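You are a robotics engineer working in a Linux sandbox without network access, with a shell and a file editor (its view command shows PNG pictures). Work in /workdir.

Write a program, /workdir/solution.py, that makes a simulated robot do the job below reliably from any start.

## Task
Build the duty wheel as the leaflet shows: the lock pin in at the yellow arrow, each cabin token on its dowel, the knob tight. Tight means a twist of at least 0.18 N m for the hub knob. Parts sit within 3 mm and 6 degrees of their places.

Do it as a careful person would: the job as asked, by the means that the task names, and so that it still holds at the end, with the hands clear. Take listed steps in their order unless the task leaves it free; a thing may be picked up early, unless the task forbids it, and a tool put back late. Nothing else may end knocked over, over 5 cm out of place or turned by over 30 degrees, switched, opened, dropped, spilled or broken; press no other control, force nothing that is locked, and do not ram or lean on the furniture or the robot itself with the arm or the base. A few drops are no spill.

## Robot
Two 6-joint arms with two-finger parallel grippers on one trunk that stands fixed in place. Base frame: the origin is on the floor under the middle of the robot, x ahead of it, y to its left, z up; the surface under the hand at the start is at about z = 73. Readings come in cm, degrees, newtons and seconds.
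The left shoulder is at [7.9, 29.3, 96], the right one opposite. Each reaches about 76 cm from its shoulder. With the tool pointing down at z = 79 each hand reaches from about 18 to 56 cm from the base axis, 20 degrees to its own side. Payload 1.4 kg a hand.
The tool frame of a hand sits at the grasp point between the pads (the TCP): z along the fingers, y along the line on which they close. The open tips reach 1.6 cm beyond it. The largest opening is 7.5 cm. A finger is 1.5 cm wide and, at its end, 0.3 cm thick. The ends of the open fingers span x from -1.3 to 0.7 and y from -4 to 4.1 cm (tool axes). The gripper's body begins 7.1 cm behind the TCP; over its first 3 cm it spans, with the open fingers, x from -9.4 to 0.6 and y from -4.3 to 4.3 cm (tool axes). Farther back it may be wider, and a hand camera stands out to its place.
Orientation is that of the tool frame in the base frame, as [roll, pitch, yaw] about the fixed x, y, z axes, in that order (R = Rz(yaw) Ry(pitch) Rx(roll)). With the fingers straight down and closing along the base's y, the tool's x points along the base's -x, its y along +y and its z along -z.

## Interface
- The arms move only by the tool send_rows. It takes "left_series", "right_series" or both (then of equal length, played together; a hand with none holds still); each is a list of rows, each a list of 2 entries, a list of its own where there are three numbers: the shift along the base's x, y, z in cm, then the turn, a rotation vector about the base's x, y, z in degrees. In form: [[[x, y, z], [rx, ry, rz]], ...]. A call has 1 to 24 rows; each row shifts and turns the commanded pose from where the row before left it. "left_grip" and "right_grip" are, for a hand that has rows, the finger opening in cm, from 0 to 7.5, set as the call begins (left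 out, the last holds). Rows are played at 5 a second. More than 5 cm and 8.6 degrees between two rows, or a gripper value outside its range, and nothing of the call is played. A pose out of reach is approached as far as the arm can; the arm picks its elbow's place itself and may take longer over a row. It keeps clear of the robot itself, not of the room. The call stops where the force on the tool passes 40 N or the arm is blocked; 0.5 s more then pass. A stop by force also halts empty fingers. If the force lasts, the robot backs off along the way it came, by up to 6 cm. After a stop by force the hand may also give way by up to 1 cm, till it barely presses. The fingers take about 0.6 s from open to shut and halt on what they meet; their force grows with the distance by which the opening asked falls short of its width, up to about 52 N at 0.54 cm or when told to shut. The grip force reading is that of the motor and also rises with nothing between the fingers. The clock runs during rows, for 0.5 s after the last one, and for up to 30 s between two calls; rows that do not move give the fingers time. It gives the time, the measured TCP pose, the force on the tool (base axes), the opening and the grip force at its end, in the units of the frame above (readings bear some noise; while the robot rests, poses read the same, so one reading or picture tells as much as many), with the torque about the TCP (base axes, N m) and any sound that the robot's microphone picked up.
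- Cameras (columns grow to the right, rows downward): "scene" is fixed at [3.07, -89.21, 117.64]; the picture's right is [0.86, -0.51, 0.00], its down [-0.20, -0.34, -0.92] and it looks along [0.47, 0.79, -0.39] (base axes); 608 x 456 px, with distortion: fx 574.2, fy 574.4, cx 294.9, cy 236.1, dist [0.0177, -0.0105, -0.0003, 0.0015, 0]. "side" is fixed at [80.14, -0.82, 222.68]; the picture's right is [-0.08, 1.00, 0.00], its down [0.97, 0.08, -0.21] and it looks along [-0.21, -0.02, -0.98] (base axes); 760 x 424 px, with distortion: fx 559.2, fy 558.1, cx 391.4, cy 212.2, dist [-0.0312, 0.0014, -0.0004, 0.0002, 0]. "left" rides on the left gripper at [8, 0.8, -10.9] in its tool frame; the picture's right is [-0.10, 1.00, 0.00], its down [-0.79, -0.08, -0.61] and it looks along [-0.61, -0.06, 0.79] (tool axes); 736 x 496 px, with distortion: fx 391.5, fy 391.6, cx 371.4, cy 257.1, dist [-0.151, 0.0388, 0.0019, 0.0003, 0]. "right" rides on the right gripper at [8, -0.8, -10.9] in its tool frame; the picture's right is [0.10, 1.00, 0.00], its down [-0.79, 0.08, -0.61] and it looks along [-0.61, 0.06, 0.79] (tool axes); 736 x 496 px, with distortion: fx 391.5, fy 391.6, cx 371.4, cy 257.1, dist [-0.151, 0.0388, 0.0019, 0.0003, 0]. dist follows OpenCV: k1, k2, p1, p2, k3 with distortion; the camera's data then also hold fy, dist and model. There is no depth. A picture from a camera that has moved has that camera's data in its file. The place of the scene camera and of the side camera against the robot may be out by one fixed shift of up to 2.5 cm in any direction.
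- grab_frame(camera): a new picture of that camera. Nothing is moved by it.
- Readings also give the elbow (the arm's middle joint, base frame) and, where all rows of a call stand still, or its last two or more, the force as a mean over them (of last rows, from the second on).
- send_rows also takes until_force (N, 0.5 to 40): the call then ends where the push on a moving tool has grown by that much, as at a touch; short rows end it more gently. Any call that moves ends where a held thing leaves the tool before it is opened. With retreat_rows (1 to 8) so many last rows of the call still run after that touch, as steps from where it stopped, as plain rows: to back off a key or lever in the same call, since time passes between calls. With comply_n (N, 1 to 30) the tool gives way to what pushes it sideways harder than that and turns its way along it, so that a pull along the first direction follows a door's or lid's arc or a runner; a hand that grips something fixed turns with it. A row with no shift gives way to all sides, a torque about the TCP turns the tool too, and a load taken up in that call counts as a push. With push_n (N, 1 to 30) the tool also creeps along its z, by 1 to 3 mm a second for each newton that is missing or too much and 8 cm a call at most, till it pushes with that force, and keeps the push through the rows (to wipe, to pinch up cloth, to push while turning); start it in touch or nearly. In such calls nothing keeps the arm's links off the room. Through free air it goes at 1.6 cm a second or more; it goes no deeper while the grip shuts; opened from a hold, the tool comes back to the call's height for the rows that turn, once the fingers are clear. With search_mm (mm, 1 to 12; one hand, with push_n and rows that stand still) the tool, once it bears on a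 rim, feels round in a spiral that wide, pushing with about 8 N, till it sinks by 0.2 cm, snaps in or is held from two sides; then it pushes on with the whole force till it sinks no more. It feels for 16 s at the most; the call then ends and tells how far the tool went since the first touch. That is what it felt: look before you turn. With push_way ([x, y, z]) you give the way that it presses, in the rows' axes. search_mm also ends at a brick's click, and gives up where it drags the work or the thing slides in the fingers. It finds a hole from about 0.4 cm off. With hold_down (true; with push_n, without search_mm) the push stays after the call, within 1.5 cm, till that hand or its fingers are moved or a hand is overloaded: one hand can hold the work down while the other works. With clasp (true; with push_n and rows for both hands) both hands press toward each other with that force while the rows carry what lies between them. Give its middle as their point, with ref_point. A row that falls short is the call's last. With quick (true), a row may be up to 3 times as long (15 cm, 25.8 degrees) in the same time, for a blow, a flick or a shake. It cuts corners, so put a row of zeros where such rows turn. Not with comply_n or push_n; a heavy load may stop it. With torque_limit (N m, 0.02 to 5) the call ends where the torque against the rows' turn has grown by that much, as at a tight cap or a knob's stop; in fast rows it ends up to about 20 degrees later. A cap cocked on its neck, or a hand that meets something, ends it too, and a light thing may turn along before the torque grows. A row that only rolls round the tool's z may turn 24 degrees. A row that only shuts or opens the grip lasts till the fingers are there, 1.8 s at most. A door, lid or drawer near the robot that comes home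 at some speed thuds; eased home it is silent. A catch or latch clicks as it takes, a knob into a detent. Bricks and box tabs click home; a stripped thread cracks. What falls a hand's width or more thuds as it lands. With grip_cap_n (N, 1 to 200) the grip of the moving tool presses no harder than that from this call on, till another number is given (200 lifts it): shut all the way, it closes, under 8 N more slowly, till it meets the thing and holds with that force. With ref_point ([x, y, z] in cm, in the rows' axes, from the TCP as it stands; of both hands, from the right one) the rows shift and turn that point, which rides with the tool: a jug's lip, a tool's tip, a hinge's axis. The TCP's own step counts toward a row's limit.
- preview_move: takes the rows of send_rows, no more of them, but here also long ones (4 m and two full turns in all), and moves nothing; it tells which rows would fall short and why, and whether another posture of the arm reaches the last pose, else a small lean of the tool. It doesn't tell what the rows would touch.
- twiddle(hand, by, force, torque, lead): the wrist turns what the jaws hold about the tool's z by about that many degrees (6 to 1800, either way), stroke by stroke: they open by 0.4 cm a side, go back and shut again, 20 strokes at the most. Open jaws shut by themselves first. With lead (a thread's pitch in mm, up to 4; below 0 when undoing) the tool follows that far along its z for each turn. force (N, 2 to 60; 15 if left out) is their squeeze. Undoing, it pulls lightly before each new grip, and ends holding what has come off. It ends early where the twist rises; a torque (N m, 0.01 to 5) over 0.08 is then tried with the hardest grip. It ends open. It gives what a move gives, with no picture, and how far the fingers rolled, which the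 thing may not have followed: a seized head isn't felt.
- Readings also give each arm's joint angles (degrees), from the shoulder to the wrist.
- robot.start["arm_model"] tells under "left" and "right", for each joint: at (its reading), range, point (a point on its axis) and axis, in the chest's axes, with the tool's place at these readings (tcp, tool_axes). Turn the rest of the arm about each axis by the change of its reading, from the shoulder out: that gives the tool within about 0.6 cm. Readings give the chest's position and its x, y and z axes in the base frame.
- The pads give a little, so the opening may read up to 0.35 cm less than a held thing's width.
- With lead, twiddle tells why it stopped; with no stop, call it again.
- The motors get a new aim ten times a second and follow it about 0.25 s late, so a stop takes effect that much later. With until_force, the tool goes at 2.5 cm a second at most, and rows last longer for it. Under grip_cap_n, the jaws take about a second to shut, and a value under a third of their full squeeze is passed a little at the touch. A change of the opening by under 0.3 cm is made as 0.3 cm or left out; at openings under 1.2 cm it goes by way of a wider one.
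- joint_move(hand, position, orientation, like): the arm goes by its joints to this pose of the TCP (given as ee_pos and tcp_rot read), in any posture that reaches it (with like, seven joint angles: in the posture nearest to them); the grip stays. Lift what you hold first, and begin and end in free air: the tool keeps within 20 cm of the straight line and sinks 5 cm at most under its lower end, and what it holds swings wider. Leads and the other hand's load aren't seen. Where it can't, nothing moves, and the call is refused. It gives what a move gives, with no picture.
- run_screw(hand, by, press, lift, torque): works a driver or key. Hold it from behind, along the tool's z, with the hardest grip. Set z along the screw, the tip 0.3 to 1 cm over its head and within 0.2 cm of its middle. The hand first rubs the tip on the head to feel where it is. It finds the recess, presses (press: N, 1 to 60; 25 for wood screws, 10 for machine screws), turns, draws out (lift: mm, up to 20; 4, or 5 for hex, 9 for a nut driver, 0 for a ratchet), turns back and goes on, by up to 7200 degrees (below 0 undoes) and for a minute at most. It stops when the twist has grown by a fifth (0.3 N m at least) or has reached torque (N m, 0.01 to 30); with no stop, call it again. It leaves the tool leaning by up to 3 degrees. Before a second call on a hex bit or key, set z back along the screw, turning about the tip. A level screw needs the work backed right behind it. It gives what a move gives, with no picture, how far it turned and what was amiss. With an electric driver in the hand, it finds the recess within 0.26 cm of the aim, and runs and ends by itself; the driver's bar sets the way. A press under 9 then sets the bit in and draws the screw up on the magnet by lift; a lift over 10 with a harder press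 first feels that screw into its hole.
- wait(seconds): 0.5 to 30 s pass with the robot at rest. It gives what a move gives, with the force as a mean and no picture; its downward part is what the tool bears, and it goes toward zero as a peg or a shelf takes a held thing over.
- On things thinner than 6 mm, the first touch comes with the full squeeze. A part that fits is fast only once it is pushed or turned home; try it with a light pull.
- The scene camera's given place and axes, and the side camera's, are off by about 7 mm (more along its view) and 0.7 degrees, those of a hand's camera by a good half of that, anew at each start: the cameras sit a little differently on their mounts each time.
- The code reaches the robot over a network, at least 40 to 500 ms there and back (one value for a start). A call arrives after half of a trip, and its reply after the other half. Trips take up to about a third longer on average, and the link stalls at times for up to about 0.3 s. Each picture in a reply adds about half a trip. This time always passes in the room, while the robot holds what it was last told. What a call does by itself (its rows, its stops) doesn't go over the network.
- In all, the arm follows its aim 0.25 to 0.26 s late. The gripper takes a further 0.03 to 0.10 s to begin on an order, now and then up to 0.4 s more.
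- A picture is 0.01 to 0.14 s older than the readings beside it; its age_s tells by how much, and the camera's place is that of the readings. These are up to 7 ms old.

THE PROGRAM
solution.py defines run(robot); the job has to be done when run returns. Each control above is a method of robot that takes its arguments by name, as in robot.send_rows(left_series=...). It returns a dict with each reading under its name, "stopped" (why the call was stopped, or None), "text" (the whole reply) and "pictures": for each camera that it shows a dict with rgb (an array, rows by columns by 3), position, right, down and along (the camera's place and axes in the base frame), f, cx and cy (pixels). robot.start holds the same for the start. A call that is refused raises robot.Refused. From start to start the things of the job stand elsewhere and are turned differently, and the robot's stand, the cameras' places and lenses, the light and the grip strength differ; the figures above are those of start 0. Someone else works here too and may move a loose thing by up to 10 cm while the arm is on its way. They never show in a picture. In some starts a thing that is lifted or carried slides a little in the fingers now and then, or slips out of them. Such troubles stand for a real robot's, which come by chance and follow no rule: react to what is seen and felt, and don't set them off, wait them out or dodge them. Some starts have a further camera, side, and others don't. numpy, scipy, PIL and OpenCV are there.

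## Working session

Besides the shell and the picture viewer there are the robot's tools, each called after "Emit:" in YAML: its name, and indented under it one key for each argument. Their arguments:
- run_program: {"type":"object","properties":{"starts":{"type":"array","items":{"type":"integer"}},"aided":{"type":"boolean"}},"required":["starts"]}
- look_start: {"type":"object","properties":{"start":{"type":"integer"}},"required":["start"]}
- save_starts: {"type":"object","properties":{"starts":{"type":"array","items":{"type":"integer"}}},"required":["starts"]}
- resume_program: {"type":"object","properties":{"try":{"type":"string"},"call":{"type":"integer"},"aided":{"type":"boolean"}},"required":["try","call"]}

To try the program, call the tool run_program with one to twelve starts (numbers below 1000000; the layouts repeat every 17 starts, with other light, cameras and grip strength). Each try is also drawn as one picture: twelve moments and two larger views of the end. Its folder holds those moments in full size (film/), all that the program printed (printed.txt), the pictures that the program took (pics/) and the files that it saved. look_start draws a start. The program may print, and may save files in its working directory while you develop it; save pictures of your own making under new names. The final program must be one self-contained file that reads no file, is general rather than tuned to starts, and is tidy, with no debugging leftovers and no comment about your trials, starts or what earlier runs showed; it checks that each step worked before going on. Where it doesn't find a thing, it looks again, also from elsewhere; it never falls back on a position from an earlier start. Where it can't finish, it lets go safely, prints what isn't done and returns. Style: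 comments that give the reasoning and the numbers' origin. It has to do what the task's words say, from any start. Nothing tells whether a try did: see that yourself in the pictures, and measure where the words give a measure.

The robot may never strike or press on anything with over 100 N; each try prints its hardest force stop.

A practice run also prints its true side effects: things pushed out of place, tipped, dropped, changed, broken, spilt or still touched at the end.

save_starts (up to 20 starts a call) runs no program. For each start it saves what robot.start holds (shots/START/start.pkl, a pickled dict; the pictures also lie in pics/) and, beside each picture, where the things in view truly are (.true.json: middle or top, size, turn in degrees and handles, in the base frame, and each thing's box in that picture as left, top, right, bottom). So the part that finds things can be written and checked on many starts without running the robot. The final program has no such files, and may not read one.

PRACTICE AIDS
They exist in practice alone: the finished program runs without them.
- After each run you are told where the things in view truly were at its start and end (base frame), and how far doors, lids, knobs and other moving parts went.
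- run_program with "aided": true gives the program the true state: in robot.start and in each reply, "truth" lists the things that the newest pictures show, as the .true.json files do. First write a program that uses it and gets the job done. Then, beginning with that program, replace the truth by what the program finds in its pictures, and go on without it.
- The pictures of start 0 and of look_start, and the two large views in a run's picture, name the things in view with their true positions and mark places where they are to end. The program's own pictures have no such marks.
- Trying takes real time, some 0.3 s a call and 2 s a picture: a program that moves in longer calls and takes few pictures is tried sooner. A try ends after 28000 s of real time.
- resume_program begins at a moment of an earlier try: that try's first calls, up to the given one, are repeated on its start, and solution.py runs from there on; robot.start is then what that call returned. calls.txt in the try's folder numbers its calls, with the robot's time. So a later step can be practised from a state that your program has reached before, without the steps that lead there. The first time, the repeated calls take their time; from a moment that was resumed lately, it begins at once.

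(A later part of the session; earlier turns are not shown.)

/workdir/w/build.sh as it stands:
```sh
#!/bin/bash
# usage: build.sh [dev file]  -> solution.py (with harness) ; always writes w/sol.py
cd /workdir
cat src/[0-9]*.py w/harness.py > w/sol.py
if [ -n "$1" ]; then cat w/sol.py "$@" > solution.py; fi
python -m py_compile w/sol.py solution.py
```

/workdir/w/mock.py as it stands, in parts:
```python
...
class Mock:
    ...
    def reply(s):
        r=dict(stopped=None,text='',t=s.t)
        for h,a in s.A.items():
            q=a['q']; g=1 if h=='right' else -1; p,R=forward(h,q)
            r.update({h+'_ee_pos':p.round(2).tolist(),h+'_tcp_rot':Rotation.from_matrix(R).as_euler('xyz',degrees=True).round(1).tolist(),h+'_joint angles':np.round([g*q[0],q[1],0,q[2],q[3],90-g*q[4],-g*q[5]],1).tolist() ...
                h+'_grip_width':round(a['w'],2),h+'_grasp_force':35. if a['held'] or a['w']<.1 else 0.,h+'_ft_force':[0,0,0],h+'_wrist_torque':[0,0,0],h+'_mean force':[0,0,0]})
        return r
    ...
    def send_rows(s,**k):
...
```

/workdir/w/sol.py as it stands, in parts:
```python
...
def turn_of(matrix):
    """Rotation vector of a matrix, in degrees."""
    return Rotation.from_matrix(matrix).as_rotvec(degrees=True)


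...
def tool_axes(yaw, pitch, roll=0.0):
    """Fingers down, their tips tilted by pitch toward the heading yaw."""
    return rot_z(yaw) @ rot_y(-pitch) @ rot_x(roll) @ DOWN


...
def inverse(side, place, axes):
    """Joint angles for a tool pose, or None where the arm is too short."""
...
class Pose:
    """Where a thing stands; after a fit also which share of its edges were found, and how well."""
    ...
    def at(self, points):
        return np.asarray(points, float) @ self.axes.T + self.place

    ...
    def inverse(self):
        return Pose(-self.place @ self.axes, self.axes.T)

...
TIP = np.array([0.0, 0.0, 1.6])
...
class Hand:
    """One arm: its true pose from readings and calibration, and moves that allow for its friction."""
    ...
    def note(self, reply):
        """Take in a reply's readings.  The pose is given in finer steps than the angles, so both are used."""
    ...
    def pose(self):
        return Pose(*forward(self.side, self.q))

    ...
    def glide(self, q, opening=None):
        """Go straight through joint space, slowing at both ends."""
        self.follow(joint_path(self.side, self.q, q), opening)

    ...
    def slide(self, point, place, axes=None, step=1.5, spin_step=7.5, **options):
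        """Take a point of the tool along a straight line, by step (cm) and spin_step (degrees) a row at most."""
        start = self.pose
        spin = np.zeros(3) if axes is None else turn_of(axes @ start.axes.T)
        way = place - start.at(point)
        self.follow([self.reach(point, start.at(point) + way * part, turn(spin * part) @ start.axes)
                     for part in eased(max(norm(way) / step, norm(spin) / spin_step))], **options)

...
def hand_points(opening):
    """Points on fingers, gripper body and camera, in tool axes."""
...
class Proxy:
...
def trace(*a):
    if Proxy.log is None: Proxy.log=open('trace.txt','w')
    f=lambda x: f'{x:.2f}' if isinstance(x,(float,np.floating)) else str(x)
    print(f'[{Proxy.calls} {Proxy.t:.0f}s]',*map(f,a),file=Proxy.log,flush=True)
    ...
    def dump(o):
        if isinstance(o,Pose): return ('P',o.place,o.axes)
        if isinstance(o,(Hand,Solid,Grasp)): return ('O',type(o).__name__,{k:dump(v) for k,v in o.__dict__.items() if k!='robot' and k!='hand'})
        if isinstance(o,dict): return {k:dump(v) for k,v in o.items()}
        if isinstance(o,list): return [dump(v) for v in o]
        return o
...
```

Emit:
run_program:
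  starts: [7]

```text
start 7: the program ran to its end; ended at 888 s after 260 calls; force stops 0; side effects: none; picture: runs/018_start7/film.png
truly, at the start (base frame, cm): duty board middle [47.7, 5.2, 76.2], turned -1.0 degrees; spacer ring middle [61.4, 30.1, 73.4], turned 75.0 degrees; brass collar middle [40.0, 27.4, 73.4], turned 3.0 degrees; dowel disc middle [27.6, -29.8, 74.2], turned 31.0 degrees; lock pin middle [56.9, -17.4, 75.7], turned 80.0 degrees; blue cabin token middle [39.1, 38.2, 73.7], turned -91.0 degrees; yellow cabin token middle [47.3, 26.2, 73.7], turned -97.0 degrees; red cabin token middle [37.9, 46.9, 73.7], turned 121.0 degrees; green cabin token middle [26.4, 23.6, 73.7], turned -66.0 degrees; purple cabin token middle [49.1, 49.1, 73.7], turned -73.0 degrees; orange cabin token middle [51.1, 37.4, 73.7], turned -102.0 degrees; hub knob middle [56.5, 45.4, 74.1], turned 49.0 degrees; pin holder middle [62.5, -18.0, 74.6], turned -90.0 degrees
truly, at the end (base frame, cm): duty board middle [47.7, 5.2, 76.2], turned -1.0 degrees; spacer ring middle [61.4, 30.1, 73.4], turned 75.0 degrees; brass collar middle [40.0, 27.4, 73.4], turned 3.0 degrees; dowel disc middle [27.6, -29.8, 74.2], turned 31.0 degrees; lock pin middle [56.9, -17.4, 75.7], turned 80.0 degrees; blue cabin token middle [39.1, 38.2, 73.7], turned -91.0 degrees; yellow cabin token middle [47.3, 26.2, 73.7], turned -97.0 degrees; red cabin token middle [37.9, 46.9, 73.7], turned 121.0 degrees; green cabin token middle [26.4, 23.6, 73.7], turned -66.0 degrees; purple cabin token middle [49.1, 49.1, 73.7], turned -73.0 degrees; orange cabin token middle [51.1, 37.4, 73.7], turned -102.0 degrees; hub knob middle [56.5, 45.4, 74.1], turned 49.0 degrees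; pin holder middle [62.5, -18.0, 74.6], turned -90.0 degrees
```

```bash
cd /workdir; cut -d' ' -f3- runs/018_start7/trace.txt | cut -c1-200
```

```text
46 0 (0.7, 1, 0, 0) mean [ 0.12 -0.06  0.2 ] sd [0.17 0.49 0.33] [0.09 0.07 0.12]
46 0 (0.7, 1, 0, 1) mean [ 0.18 -0.09  0.27] sd [0.17 0.32 0.25] [0.05 0.04 0.05]
46 0 (0.3, 0, 0, 1) mean [ 0.16 -0.05  0.28] sd [0.21 0.32 0.3 ] [0.06 0.05 0.05]
46 0 (0.7, 0, 0, 1) mean [ 0.14 -0.09  0.23] sd [0.19 0.37 0.26] [0.06 0.02 0.09]
46 0 (0.7, 1, 1, 1) mean [ 0.19 -0.08  0.23] sd [0.06 0.27 0.21] [0.08 0.04 0.08]
46 0 (0.7, 1, -1, 1) mean [ 0.21 -0.05  0.27] sd [0.11 0.3  0.22] [0.11 0.03 0.07]
46 0 (0.7, 1, -4, 1) mean [-0.06 -0.09  0.3 ] sd [0.15 0.32 0.23] [0.04 0.03 0.03]
46 0 (0.35, 0, -4, 1) mean [-0.07 -0.09  0.29] sd [0.21 0.37 0.25] [0.04 0.02 0.04]
55 15 (0.7, 1, 0, 0) mean [-0.15 -0.08 -0.19] sd [0.35 0.84 0.57] [0.22 0.03 0.39]
55 15 (0.7, 1, 0, 1) mean [-0.16 -0.1  -0.29] sd [0.32 0.5  0.41] [0.12 0.03 0.3 ]
55 15 (0.3, 0, 0, 1) mean [-0.13 -0.1  -0.38] sd [0.37 0.78 0.52] [0.17 0.03 0.4 ]
55 15 (0.7, 0, 0, 1) mean [-0.29 -0.07 -0.57] sd [0.43 1.04 0.6 ] [0.19 0.03 0.4 ]
55 15 (0.7, 1, 1, 1) mean [-0.09 -0.1  -0.15] sd [0.27 0.49 0.36] [0.24 0.03 0.33]
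55 15 (0.7, 1, -1, 1) mean [ 0.6  -0.09  0.46] sd [0.58 0.84 0.19] [0.17 0.04 0.21]
55 15 (0.7, 1, -4, 1) mean [-0.01 -0.07  0.38] sd [0.22 0.45 0.29] [0.04 0.03 0.04]
55 15 (0.35, 0, -4, 1) mean [-0.04 -0.08  0.35] sd [0.28 0.52 0.3 ] [0.03 0.02 0.03]
55 25 (0.7, 1, 0, 0) mean [ 0.12 -0.06  0.34] sd [0.04 0.22 0.11] [0.11 0.04 0.12]
55 25 (0.7, 1, 0, 1) mean [ 0.14 -0.06  0.36] sd [0.08 0.17 0.16] [0.04 0.04 0.06]
55 25 (0.3, 0, 0, 1) mean [ 0.14 -0.04  0.4 ] sd [0.11 0.28 0.31] [0.07 0.04 0.06]
55 25 (0.7, 0, 0, 1) mean [ 0.12 -0.04  0.33] sd [0.16 0.25 0.15] [0.06 0.06 0.08]
55 25 (0.7, 1, 1, 1) mean [ 0.14 -0.03  0.35] sd [0.09 0.11 0.1 ] [0.03 0.05 0.06]
55 25 (0.7, 1, -1, 1) mean [ 0.07 -0.1   0.3 ] sd [0.14 0.35 0.3 ] [0.04 0.03 0.03]
55 25 (0.7, 1, -4, 1) mean [-0.07 -0.07  0.26] sd [0.17 0.38 0.35] [0.03 0.05 0.03]
55 25 (0.35, 0, -4, 1) mean [-0.08 -0.08  0.26] sd [0.05 0.09 0.11] [0.04 0.03 0.03]
62 35 (0.7, 1, 0, 0) mean [ 0.13 -0.08  0.46] sd [0.12 0.36 0.34] [0.06 0.02 0.08]
62 35 (0.7, 1, 0, 1) mean [ 0.16 -0.07  0.5 ] sd [0.11 0.23 0.24] [0.07 0.05 0.08]
62 35 (0.3, 0, 0, 1) mean [ 0.14 -0.08  0.51] sd [0.14 0.3  0.31] [0.13 0.02 0.17]
62 35 (0.7, 0, 0, 1) mean [ 0.07 -0.09  0.35] sd [0.19 0.37 0.36] [0.15 0.04 0.18]
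62 35 (0.7, 1, 1, 1) mean [ 0.12 -0.08  0.37] sd [0.22 0.36 0.26] [0.1  0.05 0.2 ]
62 35 (0.7, 1, -1, 1) mean [ 0.1  -0.08  0.45] sd [0.16 0.32 0.24] [0.03 0.05 0.05]
62 35 (0.7, 1, -4, 1) mean [-0.04 -0.1   0.36] sd [0.16 0.33 0.3 ] [0.03 0.04 0.03]
62 35 (0.35, 0, -4, 1) mean [-0.05 -0.05  0.33] sd [0.2  0.42 0.31] [0.04 0.03 0.04]
```

```bash
cd /workdir; cat > w/e7.py <<'E'


@guarded
def run(robot):
    h=Hand(robot,'right'); log=[]
    def ok(place,axes):
        r=robot.preview_move(right_series=[[(place-h.command[0]).tolist(),turn_of(axes@h.command[1].T).tolist()]]); return 'right hand would fall short' not in r, r['text']
    for y,yaw,p in[(-30,0,0),(-30,0,20),(-8,30,0),(-8,30,20),(-8,30,40),(-48,-40,0),(-48,-40,30),(-8,100,0),(-48,-90,0),(-30,80,0)]:
        out=[]
        for z in(74.5,77,80,84):
            lo,hi=12,40
            for _ in range(6):
                x=(lo+hi)/2; good,t=ok(np.array([x,y,z]),tool_axes(yaw,p))
                if good: hi=x
                else: lo=x; why=t[40:75]
            P=Pose([hi,y,z],tool_axes(yaw,p)).at(hand_points(7.5)); k=P[:,0].argmin(); out.append(f'z{z}: x{hi:.1f} rear {P[k]} {"B" if "body" in why else "J"}'); log.append((y,yaw,p,z,hi,why))
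        trace(y,yaw,p,*out)
    pickle.dump(log,open('log.pkl','wb'))
    axes=tool_axes(37,15); h.glide(inverse('right',np.array([26.4,-30.3,84]),axes))
    h.slide(TIP,np.array([21,-30.3,77.]),axes); trace(h.reply['text'][560:],list(h.reply)[-5:],h.command[0])
    for k in range(2):
        h.note(robot.send_rows(right_series=[[[1,0,1],[0,0,0]]]*4)); trace(h.pose.place,h.reply['text'][560:])
E
w/build.sh w/e7.py
```

```text
(no output)
```

Emit:
run_program:
  starts: [2]

```text
start 2: the program ran to its end; ended at 75 s after 244 calls; force stops 0; side effects: none; picture: runs/019_start2/film.png
truly, at the start (base frame, cm): duty board middle [52.5, -6.0, 76.2], turned -90.0 degrees; spacer ring middle [57.6, 21.3, 73.4], turned 173.0 degrees; brass collar middle [64.7, 15.9, 73.4], turned 176.0 degrees; dowel disc middle [42.9, -39.9, 74.2], turned -119.0 degrees; lock pin middle [62.4, -23.4, 75.7], turned -3.0 degrees; blue cabin token middle [27.0, 21.1, 73.7], turned 122.0 degrees; yellow cabin token middle [48.7, 17.1, 73.7], turned -90.0 degrees; red cabin token middle [24.7, 31.1, 73.7], turned -136.0 degrees; green cabin token middle [30.1, 11.8, 73.7], turned -118.0 degrees; purple cabin token middle [51.7, 37.3, 73.7], turned -148.0 degrees; orange cabin token middle [39.4, 30.6, 73.7], turned 54.0 degrees; hub knob middle [61.9, 37.4, 74.1], turned -34.0 degrees; pin holder middle [62.5, -28.0, 74.6], turned -90.0 degrees
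truly, at the end (base frame, cm): duty board middle [52.5, -6.0, 76.2], turned -90.0 degrees; spacer ring middle [57.6, 21.3, 73.4], turned 173.0 degrees; brass collar middle [64.7, 15.9, 73.4], turned 176.0 degrees; dowel disc middle [42.9, -39.9, 74.2], turned -119.0 degrees; lock pin middle [62.4, -23.4, 75.7], turned -3.0 degrees; blue cabin token middle [27.0, 21.1, 73.7], turned 122.0 degrees; yellow cabin token middle [48.7, 17.1, 73.7], turned -90.0 degrees; red cabin token middle [24.7, 31.1, 73.7], turned -136.0 degrees; green cabin token middle [30.1, 11.8, 73.7], turned -118.0 degrees; purple cabin token middle [51.7, 37.3, 73.7], turned -148.0 degrees; orange cabin token middle [39.4, 30.6, 73.7], turned 54.0 degrees; hub knob middle [61.9, 37.4, 74.1], turned -34.0 degrees; pin holder middle [62.5, -28.0, 74.6], turned -90.0 degrees
```

```bash
cd /workdir; cut -d' ' -f3- runs/019_start2/trace.txt | cut -c1-600; grep -h "TROUBLE" runs/016_start4/trace.txt
```

```text
-30 0 0 z74.5: x26.0 rear [ 16.4 -32.2  83.9] J z77: x20.8 rear [ 11.15 -32.2   86.4 ] J z80: x22.5 rear [ 12.9 -32.2  89.4] J z84: x23.4 rear [ 13.78 -32.2   93.4 ] J
-30 0 20 z74.5: x30.4 rear [ 17.11 -32.2   82.87] J z77: x30.8 rear [ 17.55 -32.2   85.37] J z80: x24.7 rear [ 11.43 -32.2   88.37] J z84: x26.0 rear [ 12.74 -32.2   92.37] J
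-8 30 0 z74.5: x24.7 rear [ 15.27 -10.89  83.9 ] J z77: x20.3 rear [ 10.9  -10.89  86.4 ] J z80: x20.3 rear [ 10.9  -10.89  89.4 ] J z84: x19.4 rear [ 10.02 -10.89  93.4 ] J
-8 30 20 z74.5: x28.6 rear [ 16.04 -12.73  82.87] J z77: x28.6 rear [ 16.04 -12.73  85.37] J z80: x22.1 rear [  9.48 -12.73  88.37] J z84: x20.3 rear [  7.73 -12.73  92.37] J
-8 30 40 z74.5: x30.8 rear [ 16.44 -13.76  77.83] J z77: x30.8 rear [ 16.44 -13.76  80.33] J z80: x30.4 rear [ 16.   -13.76  83.33] J z84: x21.2 rear [  6.82 -13.76  87.33] J
-48 -40 0 z74.5: x24.2 rear [ 15.48 -43.51  83.9 ] J z77: x17.7 rear [  8.92 -43.51  86.4 ] J z80: x16.8 rear [  8.04 -43.51  89.4 ] J z84: x15.9 rear [  7.17 -43.51  93.4 ] J
-48 -40 30 z74.5: x29.5 rear [ 16.97 -40.36  80.44] J z77: x29.5 rear [ 16.97 -40.36  82.94] J z80: x29.1 rear [ 16.53 -40.36  85.94] J z84: x23.4 rear [ 10.84 -40.36  89.94] J
-8 100 0 z74.5: x24.2 rear [17.35 -5.41 81.  ] J z77: x24.2 rear [17.35 -5.41 83.5 ] J z80: x24.2 rear [17.35 -5.41 86.5 ] J z84: x21.6 rear [14.72 -5.41 90.5 ] J
-48 -90 0 z74.5: x20.8 rear [ 14.4 -47.5  79.5] J z77: x20.3 rear [ 13.96 -47.5   82.  ] J z80: x19.4 rear [ 13.09 -47.5   85.  ] J z84: x19.0 rear [ 12.65 -47.5   89.  ] J
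-30 80 0 z74.5: x22.9 rear [ 16.6  -29.39  79.5 ] J z77: x22.9 rear [ 16.6  -29.39  82.  ] J z80: x22.9 rear [ 16.6  -29.39  85.  ] J z84: x21.2 rear [ 14.85 -29.39  89.  ] J
6, -29.91, 121.6]
out of reach, approached as far as the arm can: row 7 (row 7: the arm would meet the robot's body; short by 1.5 cm and 2.0 degrees)
allow a turn about the tool's z of: [20.0, 0.0]
[0.02, 0.01, 96.01]
[[1.0, 0.0, 0.0], [0.0, 1.0, 0.0], [0.0, 0.0, 1.0]] ['right hand out of reach, approached as far as the arm can', "right joints allow a turn about the tool's z of", 'chest position', 'chest axes', 'pictures'] [ 20.15 -30.38  78.  ]
[ 26.52 -30.65  83.9 ]  [2.4, -29.89, 121.78]
allow a turn about the tool's z of: [140.0, -80.0]
[0.02, 0.01, 96.01]
[[1.0, 0.0, 0.0], [0.0, 1.0, 0.0], [0.0, 0.0, 1.0]]
[ 30.51 -30.84  87.72] ow: [4.47, -30.0, 122.19]
allow a turn about the tool's z of: [170.0, -80.0]
[0.02, 0.01, 96.01]
[[1.0, 0.0, 0.0], [0.0, 1.0, 0.0], [0.0, 0.0, 1.0]]
[71 123s] TROUBLE the left arm was stopped: stopped in row 2 (left hand): the force on the tool passed its limit at 40 N (the readings are from after the stop); the commanded pose is now the measured one
```

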